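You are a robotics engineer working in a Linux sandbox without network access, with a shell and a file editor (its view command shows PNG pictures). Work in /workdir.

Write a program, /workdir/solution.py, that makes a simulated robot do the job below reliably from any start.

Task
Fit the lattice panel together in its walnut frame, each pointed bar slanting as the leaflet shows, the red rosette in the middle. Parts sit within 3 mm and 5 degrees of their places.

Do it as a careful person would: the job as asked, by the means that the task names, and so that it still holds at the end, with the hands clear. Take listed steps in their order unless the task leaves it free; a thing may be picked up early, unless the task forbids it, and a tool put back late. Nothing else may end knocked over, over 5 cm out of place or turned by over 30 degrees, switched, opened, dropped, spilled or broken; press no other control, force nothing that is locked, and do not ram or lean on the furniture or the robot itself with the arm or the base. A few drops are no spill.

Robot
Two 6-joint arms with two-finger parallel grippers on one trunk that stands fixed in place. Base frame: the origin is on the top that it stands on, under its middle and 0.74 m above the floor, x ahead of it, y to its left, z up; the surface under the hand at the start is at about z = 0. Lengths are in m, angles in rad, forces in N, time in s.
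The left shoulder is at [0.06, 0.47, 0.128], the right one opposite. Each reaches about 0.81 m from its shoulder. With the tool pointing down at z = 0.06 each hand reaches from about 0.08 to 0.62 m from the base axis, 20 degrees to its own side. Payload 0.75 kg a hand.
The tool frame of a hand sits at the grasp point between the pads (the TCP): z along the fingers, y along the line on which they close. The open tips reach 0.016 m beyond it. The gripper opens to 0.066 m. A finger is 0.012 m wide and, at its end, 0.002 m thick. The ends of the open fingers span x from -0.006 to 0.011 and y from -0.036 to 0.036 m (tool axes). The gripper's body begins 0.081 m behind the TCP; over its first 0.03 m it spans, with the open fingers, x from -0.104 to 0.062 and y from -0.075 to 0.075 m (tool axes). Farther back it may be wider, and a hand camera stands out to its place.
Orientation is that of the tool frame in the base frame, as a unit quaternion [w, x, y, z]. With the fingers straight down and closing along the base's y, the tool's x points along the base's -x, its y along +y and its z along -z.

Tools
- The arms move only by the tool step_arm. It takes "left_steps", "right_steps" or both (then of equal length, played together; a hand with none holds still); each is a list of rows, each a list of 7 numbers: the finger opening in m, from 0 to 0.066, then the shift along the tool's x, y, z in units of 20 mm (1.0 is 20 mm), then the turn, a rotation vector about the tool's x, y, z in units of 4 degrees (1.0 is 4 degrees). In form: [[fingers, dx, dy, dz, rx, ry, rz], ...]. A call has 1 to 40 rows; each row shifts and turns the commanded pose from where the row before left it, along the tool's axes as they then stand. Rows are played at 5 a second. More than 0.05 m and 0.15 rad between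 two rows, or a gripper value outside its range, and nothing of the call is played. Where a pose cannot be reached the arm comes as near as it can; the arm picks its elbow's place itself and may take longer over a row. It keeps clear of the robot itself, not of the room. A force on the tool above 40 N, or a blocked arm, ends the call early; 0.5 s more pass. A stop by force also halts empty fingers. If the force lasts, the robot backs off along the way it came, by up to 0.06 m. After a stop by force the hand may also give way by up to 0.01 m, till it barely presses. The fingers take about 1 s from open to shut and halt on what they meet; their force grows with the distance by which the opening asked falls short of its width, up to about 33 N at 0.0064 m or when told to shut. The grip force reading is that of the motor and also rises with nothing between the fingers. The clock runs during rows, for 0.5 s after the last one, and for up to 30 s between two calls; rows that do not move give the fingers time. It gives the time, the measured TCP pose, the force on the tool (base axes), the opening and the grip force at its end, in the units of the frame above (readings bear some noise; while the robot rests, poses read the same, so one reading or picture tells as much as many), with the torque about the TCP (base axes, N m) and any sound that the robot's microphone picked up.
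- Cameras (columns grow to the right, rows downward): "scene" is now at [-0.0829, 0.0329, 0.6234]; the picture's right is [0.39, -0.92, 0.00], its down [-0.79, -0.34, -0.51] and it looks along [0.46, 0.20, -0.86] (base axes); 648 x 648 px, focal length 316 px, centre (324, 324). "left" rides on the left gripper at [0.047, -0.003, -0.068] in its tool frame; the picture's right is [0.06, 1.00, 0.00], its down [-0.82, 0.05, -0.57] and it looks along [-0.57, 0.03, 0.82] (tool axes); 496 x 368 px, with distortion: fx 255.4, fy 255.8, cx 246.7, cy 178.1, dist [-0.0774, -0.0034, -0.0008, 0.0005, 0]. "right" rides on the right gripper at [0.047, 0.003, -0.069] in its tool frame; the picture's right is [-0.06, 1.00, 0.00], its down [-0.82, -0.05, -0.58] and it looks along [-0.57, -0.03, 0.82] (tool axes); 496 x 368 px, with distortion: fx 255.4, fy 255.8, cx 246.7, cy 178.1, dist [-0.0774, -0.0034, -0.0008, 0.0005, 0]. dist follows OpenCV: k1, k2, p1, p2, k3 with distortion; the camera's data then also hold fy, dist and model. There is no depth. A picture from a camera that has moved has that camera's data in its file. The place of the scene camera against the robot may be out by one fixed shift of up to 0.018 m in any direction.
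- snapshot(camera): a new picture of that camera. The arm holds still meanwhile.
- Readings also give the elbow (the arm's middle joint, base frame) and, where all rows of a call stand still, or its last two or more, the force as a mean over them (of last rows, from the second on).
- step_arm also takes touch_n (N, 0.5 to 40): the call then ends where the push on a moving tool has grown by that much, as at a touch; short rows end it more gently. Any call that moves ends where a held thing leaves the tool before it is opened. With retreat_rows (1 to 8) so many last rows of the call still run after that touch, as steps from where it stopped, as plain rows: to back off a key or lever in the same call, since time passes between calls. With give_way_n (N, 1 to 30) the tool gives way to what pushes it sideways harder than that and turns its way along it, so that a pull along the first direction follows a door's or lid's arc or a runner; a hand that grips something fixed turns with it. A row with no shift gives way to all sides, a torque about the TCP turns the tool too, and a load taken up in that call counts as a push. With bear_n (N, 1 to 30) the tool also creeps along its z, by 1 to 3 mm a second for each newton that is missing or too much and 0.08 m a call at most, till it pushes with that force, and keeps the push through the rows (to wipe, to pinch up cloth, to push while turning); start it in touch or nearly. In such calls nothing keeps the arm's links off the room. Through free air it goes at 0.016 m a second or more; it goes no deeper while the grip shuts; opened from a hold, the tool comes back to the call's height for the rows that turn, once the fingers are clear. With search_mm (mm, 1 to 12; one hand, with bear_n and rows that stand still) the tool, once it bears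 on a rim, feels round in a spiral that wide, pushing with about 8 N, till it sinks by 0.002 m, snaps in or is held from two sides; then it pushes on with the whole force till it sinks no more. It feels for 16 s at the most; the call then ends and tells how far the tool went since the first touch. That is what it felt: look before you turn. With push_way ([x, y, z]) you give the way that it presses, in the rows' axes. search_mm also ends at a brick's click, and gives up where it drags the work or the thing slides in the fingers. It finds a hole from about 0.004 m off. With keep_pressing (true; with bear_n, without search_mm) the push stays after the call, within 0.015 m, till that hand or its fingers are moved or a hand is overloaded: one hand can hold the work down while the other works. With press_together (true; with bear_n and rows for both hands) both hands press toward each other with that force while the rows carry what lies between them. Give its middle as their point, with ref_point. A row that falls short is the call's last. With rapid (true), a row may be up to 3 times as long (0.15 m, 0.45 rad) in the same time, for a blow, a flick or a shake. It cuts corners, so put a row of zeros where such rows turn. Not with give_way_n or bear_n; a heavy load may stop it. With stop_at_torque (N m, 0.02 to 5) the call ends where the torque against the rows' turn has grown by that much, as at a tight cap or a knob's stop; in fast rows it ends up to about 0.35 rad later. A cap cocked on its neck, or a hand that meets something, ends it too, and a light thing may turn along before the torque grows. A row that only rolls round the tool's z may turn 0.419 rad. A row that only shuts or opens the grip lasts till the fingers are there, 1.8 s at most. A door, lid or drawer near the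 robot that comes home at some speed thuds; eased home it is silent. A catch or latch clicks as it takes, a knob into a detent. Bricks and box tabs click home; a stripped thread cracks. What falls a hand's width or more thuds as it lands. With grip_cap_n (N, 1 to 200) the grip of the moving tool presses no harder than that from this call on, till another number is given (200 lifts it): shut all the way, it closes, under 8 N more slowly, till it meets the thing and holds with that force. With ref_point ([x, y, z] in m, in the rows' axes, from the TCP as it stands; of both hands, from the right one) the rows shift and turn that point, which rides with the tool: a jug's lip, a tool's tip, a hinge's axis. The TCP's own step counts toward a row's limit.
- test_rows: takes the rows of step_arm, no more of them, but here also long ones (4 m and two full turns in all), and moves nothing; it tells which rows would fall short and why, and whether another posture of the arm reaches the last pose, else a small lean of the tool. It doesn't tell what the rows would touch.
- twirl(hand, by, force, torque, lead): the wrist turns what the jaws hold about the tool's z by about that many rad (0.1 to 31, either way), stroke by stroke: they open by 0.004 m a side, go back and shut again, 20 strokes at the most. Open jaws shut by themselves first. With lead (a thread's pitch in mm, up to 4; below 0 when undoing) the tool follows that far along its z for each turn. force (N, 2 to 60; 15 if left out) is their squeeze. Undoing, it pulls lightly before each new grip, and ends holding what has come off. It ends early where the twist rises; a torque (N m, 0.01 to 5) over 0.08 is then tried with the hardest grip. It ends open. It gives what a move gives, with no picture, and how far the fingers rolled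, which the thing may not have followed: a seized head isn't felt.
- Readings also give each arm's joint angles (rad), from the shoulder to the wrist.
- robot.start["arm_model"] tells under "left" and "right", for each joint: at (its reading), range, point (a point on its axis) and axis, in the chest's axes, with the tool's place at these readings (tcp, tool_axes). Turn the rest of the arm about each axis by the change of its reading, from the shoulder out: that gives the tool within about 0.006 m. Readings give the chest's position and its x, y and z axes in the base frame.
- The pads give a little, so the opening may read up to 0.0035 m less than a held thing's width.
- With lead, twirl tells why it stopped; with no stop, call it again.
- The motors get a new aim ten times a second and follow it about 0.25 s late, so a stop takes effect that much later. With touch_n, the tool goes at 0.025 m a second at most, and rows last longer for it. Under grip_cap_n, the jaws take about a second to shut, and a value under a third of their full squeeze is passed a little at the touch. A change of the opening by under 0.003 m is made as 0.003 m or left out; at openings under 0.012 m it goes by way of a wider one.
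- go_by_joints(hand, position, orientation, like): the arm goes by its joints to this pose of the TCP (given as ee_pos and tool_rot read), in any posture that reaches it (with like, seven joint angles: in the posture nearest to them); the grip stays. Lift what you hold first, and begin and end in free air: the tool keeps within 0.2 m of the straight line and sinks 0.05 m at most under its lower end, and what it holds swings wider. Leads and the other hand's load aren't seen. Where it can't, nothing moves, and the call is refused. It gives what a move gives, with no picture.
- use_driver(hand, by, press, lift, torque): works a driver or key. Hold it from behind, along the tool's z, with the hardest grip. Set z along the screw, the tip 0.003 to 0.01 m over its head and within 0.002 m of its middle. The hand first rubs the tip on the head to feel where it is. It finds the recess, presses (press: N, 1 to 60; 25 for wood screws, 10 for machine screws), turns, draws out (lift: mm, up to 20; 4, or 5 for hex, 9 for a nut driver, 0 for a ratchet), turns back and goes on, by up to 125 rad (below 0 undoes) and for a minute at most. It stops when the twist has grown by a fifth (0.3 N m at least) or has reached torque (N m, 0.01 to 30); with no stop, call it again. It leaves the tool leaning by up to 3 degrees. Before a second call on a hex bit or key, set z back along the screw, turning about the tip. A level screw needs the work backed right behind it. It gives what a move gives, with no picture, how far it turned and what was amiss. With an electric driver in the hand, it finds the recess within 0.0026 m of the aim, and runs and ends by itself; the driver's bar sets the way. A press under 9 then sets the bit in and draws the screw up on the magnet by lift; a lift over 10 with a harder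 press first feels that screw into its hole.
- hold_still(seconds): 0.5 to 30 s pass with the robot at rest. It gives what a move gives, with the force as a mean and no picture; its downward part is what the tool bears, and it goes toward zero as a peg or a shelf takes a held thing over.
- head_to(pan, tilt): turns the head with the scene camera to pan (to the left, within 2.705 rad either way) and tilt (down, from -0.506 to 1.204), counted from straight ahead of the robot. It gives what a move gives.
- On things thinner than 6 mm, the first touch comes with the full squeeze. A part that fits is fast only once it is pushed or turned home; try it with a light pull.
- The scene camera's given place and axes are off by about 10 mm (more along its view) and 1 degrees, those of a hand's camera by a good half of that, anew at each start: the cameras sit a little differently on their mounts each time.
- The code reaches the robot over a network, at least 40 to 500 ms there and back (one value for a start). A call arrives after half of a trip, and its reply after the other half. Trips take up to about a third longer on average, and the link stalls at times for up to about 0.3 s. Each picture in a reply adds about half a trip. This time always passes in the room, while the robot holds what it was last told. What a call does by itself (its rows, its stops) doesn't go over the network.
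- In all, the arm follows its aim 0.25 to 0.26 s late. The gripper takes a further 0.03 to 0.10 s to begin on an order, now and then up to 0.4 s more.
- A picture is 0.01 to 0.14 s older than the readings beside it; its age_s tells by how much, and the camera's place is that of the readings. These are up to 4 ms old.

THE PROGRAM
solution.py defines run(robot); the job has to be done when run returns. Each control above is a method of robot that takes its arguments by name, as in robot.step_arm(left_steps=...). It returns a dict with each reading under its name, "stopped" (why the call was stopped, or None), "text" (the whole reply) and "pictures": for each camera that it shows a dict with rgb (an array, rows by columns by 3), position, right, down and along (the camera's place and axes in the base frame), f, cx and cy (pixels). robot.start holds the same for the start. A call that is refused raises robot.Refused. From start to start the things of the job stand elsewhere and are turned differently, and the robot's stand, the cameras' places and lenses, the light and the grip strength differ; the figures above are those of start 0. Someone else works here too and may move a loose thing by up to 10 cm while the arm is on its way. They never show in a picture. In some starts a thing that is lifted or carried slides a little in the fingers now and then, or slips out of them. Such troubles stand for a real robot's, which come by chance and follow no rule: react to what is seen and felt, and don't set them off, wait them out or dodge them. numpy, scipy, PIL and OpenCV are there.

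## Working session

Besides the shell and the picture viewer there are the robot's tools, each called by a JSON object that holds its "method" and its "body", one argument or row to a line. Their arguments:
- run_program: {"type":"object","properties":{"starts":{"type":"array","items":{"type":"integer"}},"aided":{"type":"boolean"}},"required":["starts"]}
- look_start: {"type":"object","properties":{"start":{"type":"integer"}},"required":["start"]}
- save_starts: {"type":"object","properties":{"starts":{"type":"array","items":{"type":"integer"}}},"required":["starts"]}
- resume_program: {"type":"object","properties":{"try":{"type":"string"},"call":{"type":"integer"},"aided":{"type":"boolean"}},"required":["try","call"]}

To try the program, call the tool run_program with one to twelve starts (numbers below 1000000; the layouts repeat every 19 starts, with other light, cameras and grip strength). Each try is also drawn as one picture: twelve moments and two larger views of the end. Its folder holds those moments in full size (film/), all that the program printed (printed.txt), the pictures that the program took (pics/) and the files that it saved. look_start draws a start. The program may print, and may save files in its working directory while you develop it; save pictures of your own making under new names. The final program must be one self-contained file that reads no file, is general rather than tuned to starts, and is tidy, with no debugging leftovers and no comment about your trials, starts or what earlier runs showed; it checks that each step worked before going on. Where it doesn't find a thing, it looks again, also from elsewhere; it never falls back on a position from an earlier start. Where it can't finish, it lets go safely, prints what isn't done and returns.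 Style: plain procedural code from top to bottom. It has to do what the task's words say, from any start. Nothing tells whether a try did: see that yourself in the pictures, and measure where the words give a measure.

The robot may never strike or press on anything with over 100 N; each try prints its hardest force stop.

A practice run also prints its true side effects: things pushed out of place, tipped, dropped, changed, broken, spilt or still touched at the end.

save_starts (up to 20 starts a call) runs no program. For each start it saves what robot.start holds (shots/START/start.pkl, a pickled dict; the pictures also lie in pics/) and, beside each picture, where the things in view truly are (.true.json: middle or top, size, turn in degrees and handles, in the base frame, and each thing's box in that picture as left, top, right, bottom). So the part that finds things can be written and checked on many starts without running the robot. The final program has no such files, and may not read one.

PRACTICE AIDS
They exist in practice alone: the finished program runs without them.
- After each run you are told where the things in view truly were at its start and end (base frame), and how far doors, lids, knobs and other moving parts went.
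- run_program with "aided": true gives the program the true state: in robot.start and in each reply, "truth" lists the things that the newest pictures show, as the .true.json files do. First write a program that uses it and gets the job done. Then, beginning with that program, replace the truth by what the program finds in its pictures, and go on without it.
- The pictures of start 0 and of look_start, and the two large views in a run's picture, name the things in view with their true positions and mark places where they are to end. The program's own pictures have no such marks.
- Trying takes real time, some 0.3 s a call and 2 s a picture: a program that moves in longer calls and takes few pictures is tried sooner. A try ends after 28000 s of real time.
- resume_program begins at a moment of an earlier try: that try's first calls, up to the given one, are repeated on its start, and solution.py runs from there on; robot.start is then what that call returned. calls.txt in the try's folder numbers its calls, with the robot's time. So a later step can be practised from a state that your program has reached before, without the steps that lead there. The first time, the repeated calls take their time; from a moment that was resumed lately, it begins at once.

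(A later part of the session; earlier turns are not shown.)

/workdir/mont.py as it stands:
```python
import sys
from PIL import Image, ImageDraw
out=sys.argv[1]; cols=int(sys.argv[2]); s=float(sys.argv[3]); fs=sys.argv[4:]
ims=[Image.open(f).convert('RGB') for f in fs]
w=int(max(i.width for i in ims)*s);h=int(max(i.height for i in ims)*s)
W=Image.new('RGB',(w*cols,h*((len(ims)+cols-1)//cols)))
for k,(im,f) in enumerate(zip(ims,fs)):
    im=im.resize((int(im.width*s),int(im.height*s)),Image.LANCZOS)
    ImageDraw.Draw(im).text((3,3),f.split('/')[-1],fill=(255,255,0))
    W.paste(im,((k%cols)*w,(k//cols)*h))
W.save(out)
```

{"method": "run_program", "body": {
  "starts": [206,335,323,329,308,314,208,209,210,211,212,213],
  "aided": true
}}

```text
start 206: the program ran to its end; ended at 827 s after 440 calls; force stops 0; side effects: none; picture: runs/021_start206/film.png
truly, at the start (base frame, m): walnut lattice frame middle [0.365, 0.039, 0.011], turned 170.0 degrees; notched maple strip middle [0.302, 0.202, 0.009], turned 8.0 degrees; notched maple strip middle [0.458, 0.288, 0.009], turned 16.0 degrees; notched maple strip middle [0.368, 0.399, 0.009], turned -3.0 degrees; notched maple strip middle [0.337, 0.344, 0.009], turned -3.0 degrees; pointed oak bar middle [0.139, -0.258, 0.009], turned 43.0 degrees; pointed oak bar middle [0.424, -0.317, 0.009], turned -121.0 degrees; pointed oak bar middle [0.186, 0.028, 0.009], turned -108.0 degrees; pointed oak bar middle [0.297, -0.214, 0.009], turned 6.0 degrees; pointed oak bar middle [0.247, -0.165, 0.009], turned 177.0 degrees; pointed oak bar middle [0.359, -0.156, 0.009], turned -140.0 degrees; pointed oak bar middle [0.127, -0.024, 0.009], turned 55.0 degrees; pointed oak bar middle [0.317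, -0.281, 0.009], turned 34.0 degrees; red rosette middle [0.167, 0.333, 0.013], turned 64.0 degrees; leaflet middle [0.607, 0.026, 0.133], turned -90.0 degrees; red caul middle [0.305, -0.415, 0.015], turned -90.0 degrees
truly, at the end (base frame, m): walnut lattice frame middle [0.362, 0.032, 0.011], turned 171.0 degrees; notched maple strip middle [0.33, 0.036, 0.015], turned 81.0 degrees; notched maple strip middle [0.367, 0.063, 0.015], turned -9.0 degrees; notched maple strip middle [0.394, 0.027, 0.015], turned -99.0 degrees; notched maple strip middle [0.357, 0.0, 0.015], turned -9.0 degrees; pointed oak bar middle [0.289, -0.022, 0.015], turned 126.0 degrees; pointed oak bar middle [0.372, 0.095, 0.015], turned -144.0 degrees; pointed oak bar middle [0.425, 0.022, 0.015], turned -53.0 degrees; pointed oak bar middle [0.309, 0.105, 0.015], turned 37.0 degrees; pointed oak bar middle [0.299, 0.041, 0.015], turned -54.0 degrees; pointed oak bar middle [0.353, -0.031, 0.015], turned -144.0 degrees; pointed oak bar middle [0.435, 0.085, 0.015], turned 127.0 degrees; pointed oak bar middle [0.416, -0.041, 0.015], turned 36.0 degrees; red rosette middle [0.363, 0.032, 0.019], turned -35.0 degrees; checkered strip middle [0.305, -0.472, 0.009], turned -90.0 degrees; red caul middle [0.305, -0.415, 0.015], turned -90.0 degrees
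The panel is complete.
{' trail': 14} cpu 52

start 335: the program ran to its end; ended at 794 s after 428 calls; force stops 0; side effects: none; picture: runs/021_start335/film.png
truly, at the start (base frame, m): walnut lattice frame middle [0.33, 0.15, 0.011], turned -90.0 degrees; notched maple strip middle [0.383, 0.314, 0.009], turned 5.0 degrees; notched maple strip middle [0.252, 0.39, 0.009], turned -2.0 degrees; notched maple strip middle [0.338, 0.279, 0.009], turned 0.0 degrees; notched maple strip middle [0.283, 0.454, 0.009], turned 4.0 degrees; pointed oak bar middle [0.168, 0.168, 0.009], turned -159.0 degrees; pointed oak bar middle [0.141, 0.082, 0.009], turned -127.0 degrees; pointed oak bar middle [0.19, -0.1, 0.009], turned -88.0 degrees; pointed oak bar middle [0.06, -0.077, 0.009], turned -152.0 degrees; pointed oak bar middle [0.366, -0.151, 0.009], turned 67.0 degrees; pointed oak bar middle [0.47, -0.131, 0.009], turned -34.0 degrees; pointed oak bar middle [0.306, -0.02, 0.009], turned -9.0 degrees; pointed oak bar middle [0.433, -0.009, 0.009], turned -43.0 degrees; red rosette middle [0.503, 0.486, 0.013], turned 129.0 degrees; leaflet middle [0.606, 0.15, 0.133], turned -89.0 degrees; red caul middle [0.305, -0.315, 0.015], turned -90.0 degrees
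truly, at the end (base frame, m): 
The panel is complete.
{' trail': 13} cpu 49

start 323: the program ran to its end; ended at 760 s after 468 calls; force stops 0; side effects: none; picture: runs/021_start323/film.png
truly, at the start (base frame, m): walnut lattice frame middle [0.337, 0.203, 0.011], turned 101.0 degrees; notched maple strip middle [0.216, 0.636, 0.009], turned -163.0 degrees; notched maple strip middle [0.366, 0.378, 0.009], turned 13.0 degrees; notched maple strip middle [0.545, 0.456, 0.009], turned 14.0 degrees; notched maple strip middle [0.315, 0.429, 0.009], turned 2.0 degrees; pointed oak bar middle [0.141, -0.193, 0.009], turned 133.0 degrees; pointed oak bar middle [0.151, 0.085, 0.009], turned -89.0 degrees; pointed oak bar middle [0.199, -0.065, 0.009], turned 5.0 degrees; pointed oak bar middle [0.328, -0.265, 0.009], turned 171.0 degrees; pointed oak bar middle [0.143, 0.194, 0.009], turned -141.0 degrees; pointed oak bar middle [0.331, 0.003, 0.009], turned 83.0 degrees; pointed oak bar middle [0.441, -0.239, 0.009], turned -169.0 degrees; pointed oak bar middle [0.452, -0.002, 0.009], turned -28.0 degrees; red rosette middle [0.223, 0.516, 0.013], turned -49.0 degrees; leaflet middle [0.615, 0.108, 0.133], turned -89.0 degrees; red caul middle [0.305, -0.315, 0.015], turned -90.0 degrees
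truly, at the end (base frame, m): walnut lattice frame middle [0.311, 0.16, 0.011], turned 100.0 degrees; notched maple strip middle [0.279, 0.154, 0.015], turned 100.0 degrees; notched maple strip middle [0.305, 0.191, 0.015], turned -170.0 degrees; notched maple strip middle [0.342, 0.165, 0.015], turned -80.0 degrees; notched maple strip middle [0.316, 0.128, 0.015], turned -170.0 degrees; pointed oak bar middle [0.385, 0.108, 0.015], turned 54.0 degrees; pointed oak bar middle [0.237, 0.212, 0.015], turned -125.0 degrees; pointed oak bar middle [0.374, 0.171, 0.015], turned -35.0 degrees; pointed oak bar middle [0.322, 0.097, 0.015], turned -126.0 degrees; pointed oak bar middle [0.363, 0.234, 0.015], turned -35.0 degrees; pointed oak bar middle [0.248, 0.149, 0.015], turned 145.0 degrees; pointed oak bar middle [0.259, 0.086, 0.015], turned -35.0 degrees; pointed oak bar middle [0.3, 0.222, 0.015], turned -125.0 degrees; red rosette middle [0.31, 0.159, 0.019], turned 163.0 degrees; checkered strip middle [0.3, -0.488, 0.009], turned -90.0 degrees; checkered strip middle [0.306, -0.43, 0.009], turned 90.0 degrees
The panel is complete.
{' trail': 13, 'LOST': 1, 'SET DOWN': 1, 'search': 1} cpu 70

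start 329: the program ran to its end; ended at 712 s after 449 calls; force stops 0; side effects: none; picture: runs/021_start329/film.png
truly, at the start (base frame, m): walnut lattice frame middle [0.366, 0.077, 0.011], turned -92.0 degrees; notched maple strip middle [0.305, 0.227, 0.009], turned 1.0 degrees; notched maple strip middle [0.323, 0.305, 0.009], turned 5.0 degrees; notched maple strip middle [0.352, 0.269, 0.009], turned 0.0 degrees; notched maple strip middle [0.322, 0.37, 0.009], turned -8.0 degrees; pointed oak bar middle [0.334, -0.337, 0.009], turned -52.0 degrees; pointed oak bar middle [0.109, -0.142, 0.009], turned -66.0 degrees; pointed oak bar middle [0.283, -0.247, 0.009], turned -6.0 degrees; pointed oak bar middle [0.263, -0.09, 0.009], turned -46.0 degrees; pointed oak bar middle [0.368, -0.094, 0.009], turned 140.0 degrees; pointed oak bar middle [0.151, 0.001, 0.009], turned 47.0 degrees; pointed oak bar middle [0.411, -0.213, 0.009], turned 178.0 degrees; pointed oak bar middle [0.169, -0.328, 0.009], turned 9.0 degrees; red rosette middle [0.242, 0.454, 0.013], turned 83.0 degrees; leaflet middle [0.606, 0.04, 0.133], turned -91.0 degrees; red caul middle [0.305, -0.415, 0.015], turned -90.0 degrees
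truly, at the end (base frame, m): walnut lattice frame middle [0.363, 0.081, 0.011], turned -91.0 degrees; notched maple strip middle [0.331, 0.082, 0.015], turned -91.0 degrees; notched maple strip middle [0.362, 0.049, 0.015], turned -1.0 degrees; notched maple strip middle [0.395, 0.08, 0.015], turned -91.0 degrees; notched maple strip middle [0.363, 0.113, 0.015], turned -1.0 degrees; pointed oak bar middle [0.301, 0.147, 0.015], turned 44.0 degrees; pointed oak bar middle [0.425, 0.016, 0.015], turned -136.0 degrees; pointed oak bar middle [0.298, 0.082, 0.015], turned 134.0 degrees; pointed oak bar middle [0.427, 0.08, 0.015], turned -45.0 degrees; pointed oak bar middle [0.364, 0.145, 0.015], turned 44.0 degrees; pointed oak bar middle [0.428, 0.144, 0.015], turned 134.0 degrees; pointed oak bar middle [0.361, 0.017, 0.015], turned -136.0 degrees; pointed oak bar middle [0.297, 0.018, 0.015], turned -46.0 degrees; red rosette middle [0.363, 0.081, 0.019], turned -53.0 degrees; red caul middle [0.305, -0.415, 0.015], turned -90.0 degrees; checkered strip middle [0.305, -0.472, 0.009], turned -90.0 degrees
The panel is complete.
{' trail': 14} cpu 53

start 308: the program ran to its end; ended at 761 s after 329 calls; force stops 0; side effects: none; picture: runs/021_start308/film.png
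truly, at the start (base frame, m): walnut lattice frame middle [0.362, 0.126, 0.011], turned -88.0 degrees; notched maple strip middle [0.163, 0.23, 0.009], turned -92.0 degrees; notched maple strip middle [0.371, 0.344, 0.009], turned 5.0 degrees; notched maple strip middle [0.292, 0.261, 0.009], turned 3.0 degrees; notched maple strip middle [0.343, 0.394, 0.009], turned -5.0 degrees; pointed oak bar middle [0.278, -0.116, 0.009], turned 104.0 degrees; pointed oak bar middle [0.138, -0.246, 0.009], turned -156.0 degrees; pointed oak bar middle [0.43, -0.053, 0.009], turned -10.0 degrees; pointed oak bar middle [0.141, 0.078, 0.009], turned -38.0 degrees; pointed oak bar middle [0.134, -0.074, 0.009], turned 89.0 degrees; pointed oak bar middle [0.268, -0.246, 0.009], turned 75.0 degrees; pointed oak bar middle [0.329, -0.236, 0.009], turned -100.0 degrees; pointed oak bar middle [0.411, -0.168, 0.009], turned -146.0 degrees; red rosette middle [0.216, 0.486, 0.013], turned -171.0 degrees; red caul middle [0.305, -0.365, 0.015], turned -90.0 degrees; leaflet middle [0.616, 0.053, 0.133], turned -90.0 degrees
truly, at the end (base frame, m): walnut lattice frame middle [0.305, 0.109, 0.011], turned -87.0 degrees; notched maple strip middle [0.163, 0.23, 0.009], turned -92.0 degrees; notched maple strip middle [0.371, 0.344, 0.009], turned 5.0 degrees; notched maple strip middle [0.304, 0.275, 0.009], turned 0.0 degrees; notched maple strip middle [0.343, 0.394, 0.009], turned -5.0 degrees; pointed oak bar middle [0.278, -0.116, 0.009], turned 104.0 degrees; pointed oak bar middle [0.138, -0.246, 0.009], turned -156.0 degrees; pointed oak bar middle [0.43, -0.053, 0.009], turned -10.0 degrees; pointed oak bar middle [0.141, 0.078, 0.009], turned -38.0 degrees; pointed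 oak bar middle [0.134, -0.074, 0.009], turned 89.0 degrees; pointed oak bar middle [0.268, -0.246, 0.009], turned 75.0 degrees; pointed oak bar middle [0.329, -0.236, 0.009], turned -100.0 degrees; pointed oak bar middle [0.411, -0.168, 0.009], turned -146.0 degrees; red rosette middle [0.216, 0.486, 0.013], turned -171.0 degrees; checkered strip middle [0.306, -0.48, 0.009], turned 90.0 degrees; checkered strip middle [0.305, -0.422, 0.009], turned -90.0 degrees
Not done; still not in place: lower strip, lower strip, upper strip, upper strip, rosette, pointed bar, pointed bar, pointed bar, pointed bar, pointed bar, pointed bar, pointed bar, pointed bar.
{'RETRY': 1, 'LOST': 5, 'SET DOWN': 5, 'NOT SEEN': 16, 'NO PANEL': 17, 'search': 5} cpu 232

start 314: the program ran to its end; ended at 930 s after 574 calls; force stops 0; side effects: none; picture: runs/021_start314/film.png
truly, at the start (base frame, m): walnut lattice frame middle [0.374, 0.041, 0.011], turned -87.0 degrees; notched maple strip middle [0.263, 0.207, 0.009], turned -167.0 degrees; notched maple strip middle [0.298, 0.291, 0.009], turned -1.0 degrees; notched maple strip middle [0.334, 0.257, 0.009], turned -1.0 degrees; notched maple strip middle [0.334, 0.382, 0.009], turned -34.0 degrees; pointed oak bar middle [0.122, -0.113, 0.009], turned 59.0 degrees; pointed oak bar middle [0.29, -0.097, 0.009], turned 2.0 degrees; pointed oak bar middle [0.242, -0.262, 0.009], turned -122.0 degrees; pointed oak bar middle [0.541, -0.258, 0.009], turned 81.0 degrees; pointed oak bar middle [0.159, 0.067, 0.009], turned 128.0 degrees; pointed oak bar middle [0.303, -0.33, 0.009], turned 179.0 degrees; pointed oak bar middle [0.325, -0.179, 0.009], turned -116.0 degrees; pointed oak bar middle [0.395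, -0.176, 0.009], turned -117.0 degrees; red rosette middle [0.512, 0.447, 0.013], turned -178.0 degrees; leaflet middle [0.603, 0.06, 0.133], turned -90.0 degrees; red caul middle [0.305, -0.415, 0.015], turned -90.0 degrees
truly, at the end (base frame, m): 
The panel is complete.
{'RETRY': 3, ' trail': 26, 'LOST': 1, 'SET DOWN': 1, 'search': 1, ' back': 4} cpu 87

start 208: the program ran to its end; ended at 719 s after 262 calls; force stops 0; side effects: none; picture: runs/021_start208/film.png
truly, at the start (base frame, m): walnut lattice frame middle [0.346, 0.007, 0.011], turned -92.0 degrees; notched maple strip middle [0.165, 0.187, 0.009], turned 114.0 degrees; notched maple strip middle [0.362, 0.249, 0.009], turned -8.0 degrees; notched maple strip middle [0.372, 0.2, 0.009], turned 0.0 degrees; notched maple strip middle [0.439, 0.314, 0.009], turned -13.0 degrees; pointed oak bar middle [0.103, -0.11, 0.009], turned 59.0 degrees; pointed oak bar middle [0.317, -0.209, 0.009], turned -1.0 degrees; pointed oak bar middle [0.14, -0.332, 0.009], turned -137.0 degrees; pointed oak bar middle [0.279, -0.326, 0.009], turned -146.0 degrees; pointed oak bar middle [0.297, -0.127, 0.009], turned -4.0 degrees; pointed oak bar middle [0.414, -0.18, 0.009], turned 28.0 degrees; pointed oak bar middle [0.123, 0.039, 0.009], turned 18.0 degrees; pointed oak bar middle [0.219, -0.206, 0.009], turned 127.0 degrees; red rosette middle [0.396, 0.421, 0.013], turned 77.0 degrees; leaflet middle [0.615, -0.022, 0.133], turned -89.0 degrees; red caul middle [0.305, -0.465, 0.015], turned -90.0 degrees
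truly, at the end (base frame, m): walnut lattice frame middle [0.348, 0.008, 0.011], turned -92.0 degrees; notched maple strip middle [0.316, 0.009, 0.015], turned 88.0 degrees; notched maple strip middle [0.336, 0.013, 0.028], turned -15.0 degrees; notched maple strip middle [0.38, 0.006, 0.015], turned -92.0 degrees; notched maple strip middle [0.439, 0.314, 0.009], turned -13.0 degrees; pointed oak bar middle [0.103, -0.11, 0.009], turned 59.0 degrees; pointed oak bar middle [0.317, -0.209, 0.009], turned -1.0 degrees; pointed oak bar middle [0.14, -0.332, 0.009], turned -137.0 degrees; pointed oak bar middle [0.279, -0.326, 0.009], turned -146.0 degrees; pointed oak bar middle [0.297, -0.127, 0.009], turned -4.0 degrees; pointed oak bar middle [0.414, -0.18, 0.009], turned 28.0 degrees; pointed oak bar middle [0.123, 0.039, 0.009], turned 18.0 degrees; pointed oak bar middle [0.219, -0.206, 0.009], turned 127.0 degrees; red rosette middle [0.396, 0.421, 0.013], turned 77.0 degrees; red caul middle [0.305, -0.465, 0.015], turned -90.0 degrees; checkered strip middle [0.305, -0.522, 0.009], turned -90.0 degrees
Not done; still not in place: upper strip, upper strip, rosette, pointed bar, pointed bar, pointed bar, pointed bar, pointed bar, pointed bar, pointed bar, pointed bar.
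{' trail': 2, 'DROP': 1, 'LOST': 3, 'UNSEATED': 2, 'search': 7} cpu 309

start 209: the program crashed; ended at 0 s after 0 calls; force stops 0; side effects: none; picture: runs/021_start209/film.png
truly, at the start (base frame, m): walnut lattice frame middle [0.337, 0.203, 0.011], turned 101.0 degrees; notched maple strip middle [0.216, 0.636, 0.009], turned -163.0 degrees; notched maple strip middle [0.366, 0.378, 0.009], turned 13.0 degrees; notched maple strip middle [0.545, 0.456, 0.009], turned 14.0 degrees; notched maple strip middle [0.315, 0.429, 0.009], turned 2.0 degrees; pointed oak bar middle [0.141, -0.193, 0.009], turned 133.0 degrees; pointed oak bar middle [0.151, 0.085, 0.009], turned -89.0 degrees; pointed oak bar middle [0.199, -0.065, 0.009], turned 5.0 degrees; pointed oak bar middle [0.328, -0.265, 0.009], turned 171.0 degrees; pointed oak bar middle [0.143, 0.194, 0.009], turned -141.0 degrees; pointed oak bar middle [0.331, 0.003, 0.009], turned 83.0 degrees; pointed oak bar middle [0.441, -0.239, 0.009], turned -169.0 degrees; pointed oak bar middle [0.452, -0.002, 0.009], turned -28.0 degrees; red rosette middle [0.223, 0.516, 0.013], turned -49.0 degrees; leaflet middle [0.615, 0.108, 0.133], turned -89.0 degrees; red caul middle [0.305, -0.315, 0.015], turned -90.0 degrees
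truly, at the end (base frame, m): walnut lattice frame middle [0.337, 0.203, 0.011], turned 101.0 degrees; notched maple strip middle [0.216, 0.636, 0.009], turned -163.0 degrees; notched maple strip middle [0.366, 0.378, 0.009], turned 13.0 degrees; notched maple strip middle [0.545, 0.456, 0.009], turned 14.0 degrees; notched maple strip middle [0.315, 0.429, 0.009], turned 2.0 degrees; pointed oak bar middle [0.141, -0.193, 0.009], turned 133.0 degrees; pointed oak bar middle [0.151, 0.085, 0.009], turned -89.0 degrees; pointed oak bar middle [0.199, -0.065, 0.009], turned 5.0 degrees; pointed oak bar middle [0.328, -0.265, 0.009], turned 171.0 degrees; pointed oak bar middle [0.143, 0.194, 0.009], turned -141.0 degrees; pointed oak bar middle [0.331, 0.003, 0.009], turned 83.0 degrees; pointed oak bar middle [0.441, -0.239, 0.009], turned -169.0 degrees; pointed oak bar middle [0.452, -0.002, 0.009], turned -28.0 degrees; red rosette middle [0.223, 0.516, 0.013], turned -49.0 degrees; leaflet middle [0.615, 0.108, 0.133], turned -89.0 degrees; red caul middle [0.305, -0.315, 0.015], turned -90.0 degrees
Traceback (most recent call last):
  File "solution.py", line 1780, in run
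    views = get_bearings(job)
  File "solution.py", line 987, in get_bearings
    views = scene_views(job)
  File "solution.py", line 832, in scene_views
    park(job, arm)
    ~~~~^^^^^^^^^^
  File "solution.py", line 819, in park
    arm['parked'] = swing(job, arm, T) or swing(job, arm, T)
                    ~~~~~^^^^^^^^^^^^^
  File "solution.py", line 801, in swing
    via = [[np.r_[waist, tucked[1:5], roll] for roll in (a[5], b[5])] for waist in (a[0], b[0])]
                         ~~~~~~^^^^^
TypeError: 'NoneType' object is not subscriptable

start 210: the program ran to its end; ended at 1470 s after 691 calls; force stops 0; side effects: none; picture: runs/021_start210/film.png
truly, at the start (base frame, m): walnut lattice frame middle [0.305, 0.176, 0.011], turned -86.0 degrees; notched maple strip middle [0.346, 0.312, 0.009], turned 0.0 degrees; notched maple strip middle [0.271, 0.4, 0.009], turned -13.0 degrees; notched maple strip middle [0.401, 0.349, 0.009], turned -3.0 degrees; notched maple strip middle [0.391, 0.469, 0.009], turned -2.0 degrees; pointed oak bar middle [0.513, 0.012, 0.009], turned -19.0 degrees; pointed oak bar middle [0.372, -0.025, 0.009], turned 142.0 degrees; pointed oak bar middle [0.216, -0.263, 0.009], turned 4.0 degrees; pointed oak bar middle [0.434, -0.177, 0.009], turned -173.0 degrees; pointed oak bar middle [0.376, -0.255, 0.009], turned 157.0 degrees; pointed oak bar middle [0.281, -0.194, 0.009], turned 17.0 degrees; pointed oak bar middle [0.213, 0.013, 0.009], turned 10.0 degrees; pointed oak bar middle [0.312, -0.012, 0.009], turned 98.0 degrees; red rosette middle [0.411, 0.53, 0.013], turned -147.0 degrees; leaflet middle [0.62, 0.269, 0.133], turned -91.0 degrees; red caul middle [0.305, -0.315, 0.015],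 turned -90.0 degrees
truly, at the end (base frame, m): walnut lattice frame middle [0.314, 0.182, 0.011], turned -89.0 degrees; notched maple strip middle [0.346, 0.182, 0.015], turned -89.0 degrees; notched maple strip middle [0.315, 0.15, 0.015], turned -180.0 degrees; notched maple strip middle [0.282, 0.182, 0.015], turned -89.0 degrees; notched maple strip middle [0.314, 0.214, 0.015], turned 1.0 degrees; pointed oak bar middle [0.314, 0.246, 0.015], turned -134.0 degrees; pointed oak bar middle [0.25, 0.245, 0.015], turned 46.0 degrees; pointed oak bar middle [0.216, -0.263, 0.009], turned 4.0 degrees; pointed oak bar middle [0.251, 0.118, 0.015], turned -44.0 degrees; pointed oak bar middle [0.25, 0.181, 0.015], turned -44.0 degrees; pointed oak bar middle [0.315, 0.118, 0.015], turned 45.0 degrees; pointed oak bar middle [0.378, 0.246, 0.015], turned 136.0 degrees; pointed oak bar middle [0.378, 0.182, 0.015], turned 136.0 degrees; red rosette middle [0.314, 0.182, 0.019], turned 125.0 degrees; checkered strip middle [0.3, -0.488, 0.009], turned -90.0 degrees; checkered strip middle [0.306, -0.43, 0.009], turned 90.0 degrees
Not done; still not in place: pointed bar.
{' trail': 12, 'DROP': 4, 'LOST': 4, 'SET DOWN': 2, 'HAND OVER': 2, 'BLOCKED': 2, 'search': 8} cpu 267

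start 211: the program crashed; ended at 5 s after 1 calls; force stops 0; side effects: none; picture: runs/021_start211/film.png
truly, at the start (base frame, m): walnut lattice frame middle [0.353, -0.079, 0.011], turned -177.0 degrees; notched maple strip middle [0.217, 0.156, 0.009], turned 8.0 degrees; notched maple strip middle [0.321, 0.221, 0.009], turned 0.0 degrees; notched maple strip middle [0.254, 0.089, 0.009], turned -173.0 degrees; notched maple strip middle [0.349, 0.268, 0.009], turned -13.0 degrees; pointed oak bar middle [0.176, -0.127, 0.009], turned 14.0 degrees; pointed oak bar middle [0.128, -0.045, 0.009], turned -166.0 degrees; pointed oak bar middle [0.462, -0.453, 0.009], turned 124.0 degrees; pointed oak bar middle [0.254, -0.248, 0.009], turned 34.0 degrees; pointed oak bar middle [0.422, -0.27, 0.009], turned 41.0 degrees; pointed oak bar middle [0.042, -0.26, 0.009], turned 54.0 degrees; pointed oak bar middle [0.293, -0.335, 0.009], turned 24.0 degrees; pointed oak bar middle [0.539, -0.336, 0.009], turned 158.0 degrees; red rosette middle [0.194, 0.357, 0.013], turned -176.0 degrees; leaflet middle [0.592, 0.08, 0.133], turned -91.0 degrees; red caul middle [0.305, -0.515, 0.015], turned -90.0 degrees
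truly, at the end (base frame, m): walnut lattice frame middle [0.353, -0.079, 0.011], turned -177.0 degrees; notched maple strip middle [0.217, 0.156, 0.009], turned 8.0 degrees; notched maple strip middle [0.321, 0.221, 0.009], turned 0.0 degrees; notched maple strip middle [0.254, 0.089, 0.009], turned -173.0 degrees; notched maple strip middle [0.349, 0.268, 0.009], turned -13.0 degrees; pointed oak bar middle [0.176, -0.127, 0.009], turned 14.0 degrees; pointed oak bar middle [0.128, -0.045, 0.009], turned -166.0 degrees; pointed oak bar middle [0.462, -0.453, 0.009], turned 124.0 degrees; pointed oak bar middle [0.254, -0.248, 0.009], turned 34.0 degrees; pointed oak bar middle [0.422, -0.27, 0.009], turned 41.0 degrees; pointed oak bar middle [0.042, -0.26, 0.009], turned 54.0 degrees; pointed oak bar middle [0.293, -0.335, 0.009], turned 24.0 degrees; pointed oak bar middle [0.539, -0.336, 0.009], turned 158.0 degrees; red rosette middle [0.194, 0.357, 0.013], turned -176.0 degrees; red caul middle [0.305, -0.515, 0.015], turned -90.0 degrees; checkered strip middle [0.305, -0.572, 0.009], turned -90.0 degrees
Traceback (most recent call last):
  File "solution.py", line 1780, in run
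    views = get_bearings(job)
  File "solution.py", line 987, in get_bearings
    views = scene_views(job)
  File "solution.py", line 832, in scene_views
    park(job, arm)
    ~~~~^^^^^^^^^^
  File "solution.py", line 819, in park
    arm['parked'] = swing(job, arm, T) or swing(job, arm, T)
                    ~~~~~^^^^^^^^^^^^^
  File "solution.py", line 801, in swing
    via = [[np.r_[waist, tucked[1:5], roll] for roll in (a[5], b[5])] for waist in (a[0], b[0])]
                         ~~~~~~^^^^^
TypeError: 'NoneType' object is not subscriptable

start 212: the program ran to its end; ended at 1358 s after 737 calls; force stops 0; side effects: none; picture: runs/021_start212/film.png
truly, at the start (base frame, m): walnut lattice frame middle [0.347, -0.002, 0.011], turned -94.0 degrees; notched maple strip middle [0.359, 0.209, 0.009], turned 0.0 degrees; notched maple strip middle [0.355, 0.245, 0.009], turned 7.0 degrees; notched maple strip middle [0.138, 0.027, 0.009], turned -79.0 degrees; notched maple strip middle [0.35, 0.163, 0.009], turned -13.0 degrees; pointed oak bar middle [0.26, -0.198, 0.009], turned -47.0 degrees; pointed oak bar middle [0.052, -0.233, 0.009], turned -47.0 degrees; pointed oak bar middle [0.461, -0.362, 0.009], turned -174.0 degrees; pointed oak bar middle [0.354, -0.303, 0.009], turned -127.0 degrees; pointed oak bar middle [0.257, -0.294, 0.009], turned -119.0 degrees; pointed oak bar middle [0.349, -0.205, 0.009], turned 64.0 degrees; pointed oak bar middle [0.444, -0.247, 0.009], turned 123.0 degrees; pointed oak bar middle [0.21, -0.413, 0.009], turned 30.0 degrees; red rosette middle [0.341, 0.403, 0.013], turned -39.0 degrees; red caul middle [0.305, -0.465, 0.015], turned -90.0 degrees; checkered strip middle [0.305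, -0.522, 0.009], turned -90.0 degrees
truly, at the end (base frame, m): walnut lattice frame middle [0.348, -0.005, 0.011], turned -94.0 degrees; notched maple strip middle [0.38, -0.007, 0.015], turned -94.0 degrees; notched maple strip middle [0.35, 0.027, 0.015], turned -4.0 degrees; notched maple strip middle [0.316, -0.003, 0.015], turned -94.0 degrees; notched maple strip middle [0.346, -0.037, 0.015], turned -4.0 degrees; pointed oak bar middle [0.284, 0.0, 0.015], turned -49.0 degrees; pointed oak bar middle [0.412, -0.009, 0.015], turned -49.0 degrees; pointed oak bar middle [0.417, 0.054, 0.015], turned -49.0 degrees; pointed oak bar middle [0.343, -0.068, 0.015], turned -139.0 degrees; pointed oak bar middle [0.407, -0.073, 0.015], turned -140.0 degrees; pointed oak bar middle [0.28, -0.064, 0.015], turned 131.0 degrees; pointed oak bar middle [0.352, 0.06, 0.015], turned -139.0 degrees; pointed oak bar middle [0.289, 0.064, 0.015], turned -139.0 degrees; red rosette middle [0.348, -0.005, 0.019], turned -89.0 degrees; red caul middle [0.305, -0.465, 0.015], turned -90.0 degrees; checkered strip middle [0.305, -0.522, 0.009], turned -90.0 degrees
The panel is complete.
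{'RETRY': 1, ' trail': 13, 'DROP': 4, 'LOST': 4, 'SET DOWN': 3, 'HAND OVER': 3, 'search': 8} cpu 363

start 213: the program ran to its end; ended at 827 s after 516 calls; force stops 0; side effects: none; picture: runs/021_start213/film.png
truly, at the start (base frame, m): walnut lattice frame middle [0.362, 0.126, 0.011], turned -88.0 degrees; notched maple strip middle [0.163, 0.23, 0.009], turned -92.0 degrees; notched maple strip middle [0.371, 0.344, 0.009], turned 5.0 degrees; notched maple strip middle [0.292, 0.261, 0.009], turned 3.0 degrees; notched maple strip middle [0.343, 0.394, 0.009], turned -5.0 degrees; pointed oak bar middle [0.278, -0.116, 0.009], turned 104.0 degrees; pointed oak bar middle [0.138, -0.246, 0.009], turned -156.0 degrees; pointed oak bar middle [0.43, -0.053, 0.009], turned -10.0 degrees; pointed oak bar middle [0.141, 0.078, 0.009], turned -38.0 degrees; pointed oak bar middle [0.134, -0.074, 0.009], turned 89.0 degrees; pointed oak bar middle [0.268, -0.246, 0.009], turned 75.0 degrees; pointed oak bar middle [0.329, -0.236, 0.009], turned -100.0 degrees; pointed oak bar middle [0.411, -0.168, 0.009], turned -146.0 degrees; red rosette middle [0.216, 0.486, 0.013], turned -171.0 degrees; red caul middle [0.305, -0.365, 0.015], turned -90.0 degrees; checkered strip middle [0.305, -0.422, 0.009], turned -90.0 degrees
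truly, at the end (base frame, m): walnut lattice frame middle [0.368, 0.131, 0.011], turned -90.0 degrees; notched maple strip middle [0.336, 0.13, 0.015], turned -90.0 degrees; notched maple strip middle [0.369, 0.098, 0.015], turned 0.0 degrees; notched maple strip middle [0.4, 0.131, 0.015], turned -89.0 degrees; notched maple strip middle [0.368, 0.162, 0.015], turned -180.0 degrees; pointed oak bar middle [0.432, 0.195, 0.015], turned 135.0 degrees; pointed oak bar middle [0.305, 0.13, 0.015], turned -45.0 degrees; pointed oak bar middle [0.304, 0.195, 0.015], turned -135.0 degrees; pointed oak bar middle [0.367, 0.195, 0.015], turned -134.0 degrees; pointed oak bar middle [0.432, 0.131, 0.015], turned 136.0 degrees; pointed oak bar middle [0.368, 0.067, 0.015], turned 45.0 degrees; pointed oak bar middle [0.433, 0.067, 0.015], turned -135.0 degrees; pointed oak bar middle [0.304, 0.066, 0.015], turned -44.0 degrees; red rosette middle [0.368, 0.131, 0.019], turned 56.0 degrees; checkered strip middle [0.306, -0.48, 0.009], turned 90.0 degrees; checkered strip middle [0.305, -0.422, 0.009], turned -90.0 degrees
The panel is complete.
{' trail': 13, 'DROP': 1, 'LOST': 1, 'SET DOWN': 2, 'HAND OVER': 1, 'search': 1} cpu 78
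```

```bash
cd /workdir; head -60 runs/021_start308/notes.txt | cut -c1-200; ls runs/021_start308/d0[0-3]*.jpg | head -40 | xargs -n1 basename | tr '\n' ' '
```

```text
  18 adjust [1, 0] worst 1.6 0.2
  22 adjust [2, 0] worst 1.6 0.2
  25 adjust [3, 0] worst 1.6 0.4
  30 adjust [4, 0] worst 9.5 48.5
  46 adjust [1, 0] worst 1.6 0.2
  50 adjust [2, 0] worst 1.6 0.3
  53 adjust [3, 0] worst 1.6 0.4
  58 adjust [4, 0] worst 1.6 0.4
  62 adjust [5, 0] worst 1.6 0.6
  65 adjust [6, 0] worst 1.6 0.8
  70 adjust [7, 0] worst 1.6 0.9
  79 adjust [7, 1] worst 1.6 0.9
  82 adjust [7, 2] worst 1.6 0.9
  85 adjust [7, 3] worst 1.6 0.9
  88 adjust [7, 4] worst 1.6 0.9
  92 adjust [7, 5] worst 1.6 0.9
  95 adjust [7, 6] worst 1.7 0.9
  99 adjust [7, 7] worst 1.8 1.0
 110 shifts [array([ 0.4, -0. , -0.4, -0.1, -0.1, -0.1]), array([0. , 0.1, 0. , 0. , 0. , 0. ]), array([ 0.3,  0.2, -0.4,  0.1, -0. ,  0. ])]
 110 slants [ 2.8  2.9 -2.8 -2.9 -0.2 -3.  -2.8  2.9  2.7]
 110 stock ['strip', 'strip', 'strip', 'strip', 'bar', 'bar', 'bar', 'bar', 'bar', 'bar', 'bar', 'bar', 'rosette']
 110 move strip [293.5 261.5   9. ] -> [-32.   0.] left pitch 0 cost 0.5 direct 0.5
 120 locate strip [ 0.6 -0.5 -0.3  0.7 -0.1  0.8] support 0.90 met 45
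 120 notch 0.50 0.01 [0]
 122 locate lower [-0.6 -0.2  0.2 -0.   0.2 -0. ] support 0.99 met 59
 125 at grasp [-0.6  0.2  0.1 -0.1  0.  -0. ] [-0.4, -2.0, 3.6]
 127 width 7.0
 128 held slid [ 0.8 -0.3  0.3  0.1  0.2 -0.1] 0.97 0.97 57 width 7.0
 134    feet [-1.4 -1.  40.2] [-1.  -1.6 51.6] slid [-0.2 -0.2  0.1  0.   0.   0.1] 0.90 0.90 51 frame [ 0.  -0.5 -0.  -0. ] 0.96 99 n 4 true [-0.4 -1.9 45.7] tilt 3
 134   hover
 136 NO PANEL 0.55 48
 136 NOT SEEN slid [ 0.1 -0.1  0.3 -0.   0.2  0.1] 0.92 0.92 54
 136   RETRY
 138 NO PANEL 0.25 26
 138 NOT SEEN slid [-0.2 -0.  -0.3 -0.  -0.3  0. ] 0.92 0.92 55
 149 survey [310.3 108.3] ['strip', 'strip', 'strip', 'bar', 'bar', 'bar', 'bar', 'bar', 'bar', 'bar', 'bar', 'rosette']
 159 NO PANEL 0.28 31*
 159 NOT SEEN slid [ 0.2 -0.1 -0.1 -0.  -0.1  0.1] 0.95 0.95 56
 170 survey [310.3 108.3] ['strip', 'strip', 'strip', 'bar', 'bar', 'bar', 'bar', 'bar', 'bar', 'bar', 'bar', 'rosette']
 179 NO PANEL 0.22 23
 179 NOT SEEN slid [ 0.  -0.1  0.1 -0.   0.   0. ] 0.89 0.89 53
 179 SET DOWN
 192 LOST 0.0658
 201 survey [310.3 108.3] ['strip', 'strip', 'strip', 'strip', 'bar', 'bar', 'bar', 'bar', 'bar', 'bar', 'bar', 'bar', 'rosette']
 217 inspect - - - - - - - - - - - - -
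 221 inspect - - - - - . - - - - - - -
 226 inspect - - - - - - - - - - . - -
 226 fallen flat_strip [315.7  13.   24.9] yaw -2 lean [31.5  3.9] support 0.43 met 21 n 16 true [303. 276.   9.] yaw 0.0 tilt 0
 226 search 0 [('strip', 347, 393, 9), ('strip', 374, 345, 9), ('strip', 167, 231, 9), ('strip', 305, 276, 9)] [0, 0, 0, 0, 0, 0, 0, 0, 0, 0, 0, 0, 0]
 226 move strip [374.5 345.5   9. ] -> [32.  0.] left pitch 0 cost 0.0 direct 0.0
 241 locate strip [-2.  -1.1 -0.5  0.8 -0.1 -0. ] support 0.82 met 42
 241 notch 0.00 0.96 [180]
 241 move strip [305.5 276.5   9. ] -> [32.  0.] left pitch 0 cost 0.0 direct 0.0
 244 locate strip [-0.3 -0.6 -0.4  0.8 -0.1 -0.1] support 0.68 met 34
 246 fallen strip [305.3 276.2   8.8] yaw -0 lean [1.3 0.1] support 0.63 met 44 n 21 true [303. 276.   9.] yaw 0.0 tilt 0
 246 notch 0.56 0.00 [0]
 253 locate lower [-0.4 -0.4  1.3 -0.1  0.1 -0. ] support 0.72 met 42
 256 at grasp [ 0.8 -0.3 -1.   0.1  0.2 -0.2] [2.2, 0.6, 1.9]
 257 width 7.2
 259 held slid [-1.7 -0.1 -0.7 -0.3  0.2 -0.3] 0.92 0.92 54 width 7.0
d001_locate.jpg d002_locate.jpg d003_held.jpg d004_watch.jpg d005_nopanel.jpg d006_lost.jpg d007_nopanel.jpg d008_lost.jpg d009_nopanel.jpg d010_lost.jpg d011_nopanel.jpg d012_lost.jpg d013_inspect.jpg d014_inspect.jpg d015_inspect.jpg d016_fallen.jpg d017_fallen.jpg d018_fallen.jpg d019_locate.jpg d020_locate.jpg d021_fallen.jpg d022_fallen.jpg d023_locate.jpg d024_held.jpg d025_nopanel.jpg d026_lost.jpg d027_nopanel.jpg d028_lost.jpg d029_nopanel.jpg d030_lost.jpg d031_inspect.jpg d032_inspect.jpg d033_inspect.jpg d034_fallen.jpg d035_fallen.jpg d036_fallen.jpg d037_locate.jpg d038_locate.jpg d039_fallen.jpg 
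```

```bash
cd /workdir; R=runs/021_start308; python3 mont.py v/m.png 3 0.55 $R/d004*.jpg $R/d005*.jpg $R/d007*.jpg $R/d013*.jpg $R/d020*.jpg $R/d025*.jpg
```

```text
(no output)
```

View /workdir/v/m.png

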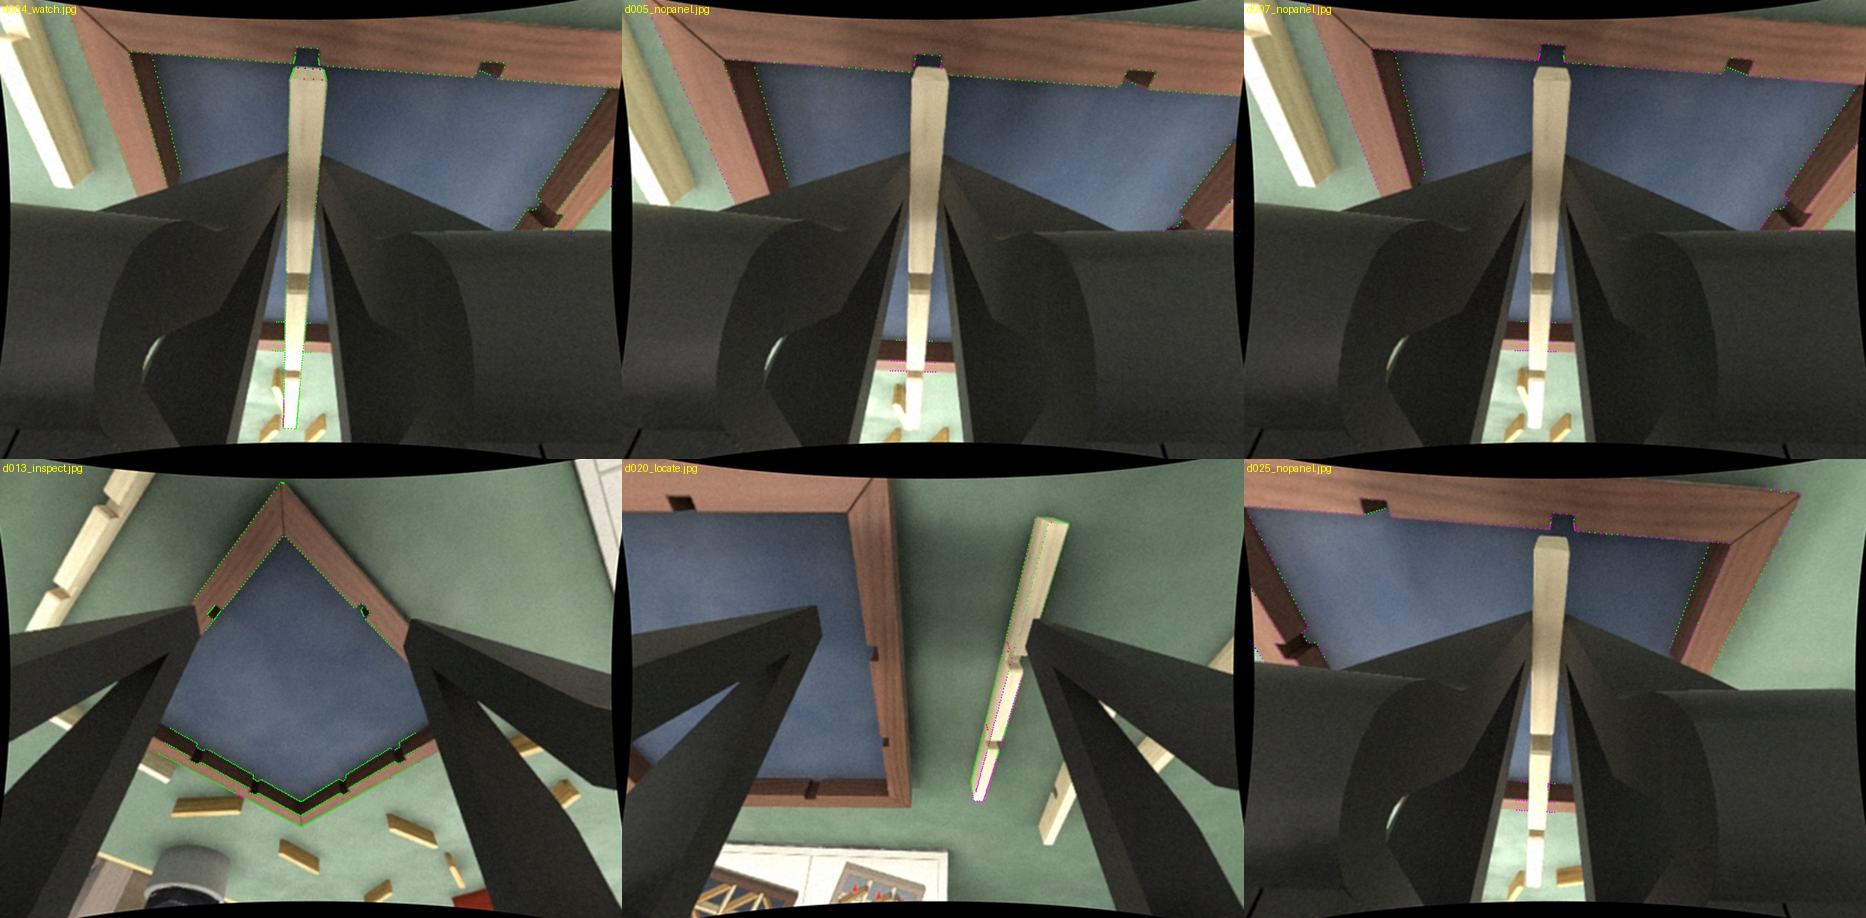

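```bash
cd /workdir; ls; wc -l src/*.py; cat build.py
```

```text
brief.py
build.py
cal.pkl
data
dbg.py
dev.py
e1.py
e2.py
e3.py
e4.py
e5.py
e6.py
e7.py
e8_tail.py
explib.py
fits.pkl
kin.py
measure.py
mont.py
old
pics
replay.py
rows.py
rp1.out
rp2.out
rpj.py
runs
shots
solution.py
src
start0
t1.out
t1.py
t10.py
t11.py
t12.out
t12.py
t13.py
t14.py
t15.py
t16.py
t17.py
t18.py
t19.py
t2.py
t20.py
t21.py
t22.py
t23.py
t24.py
t24a.out
t24b.out
t25.py
t26.py
t27.py
t28.py
t3.py
t30.py
t31.py
t32.py
t33.py
t34.py
t35.py
t35a.out
t35b.out
t36.py
t37.py
t38.py
t39.py
t4.py
t40.py
t41.py
t42.py
t43.py
t43a.out
t43b.out
t5.py
t6.py
t7.py
t8.py
t9.py
v
   383 src/a_vision.py
   136 src/b_find.py
   301 src/c_arm.py
   209 src/d_survey.py
   130 src/e_plan.py
   237 src/f_see.py
   406 src/g_place.py
   309 src/vis0.py
   133 src/x_debug.py
  2244 total
import sys, re
final = len(sys.argv) > 1 and sys.argv[1] == 'final'
names = 'a_vision b_find c_arm d_survey e_plan f_see g_place'.split() + ([] if final else ['x_debug'])
s = ''.join(open('src/%s.py' % f).read() for f in names)
drop = '#D' if final else '#F'
s = ''.join(l.replace('  #F', '') for l in s.splitlines(True) if not l.rstrip().endswith(drop))
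open(sys.argv[2] if len(sys.argv) > 2 else 'solution.py', 'w').write(s)
compile(s, 'solution.py', 'exec')
```

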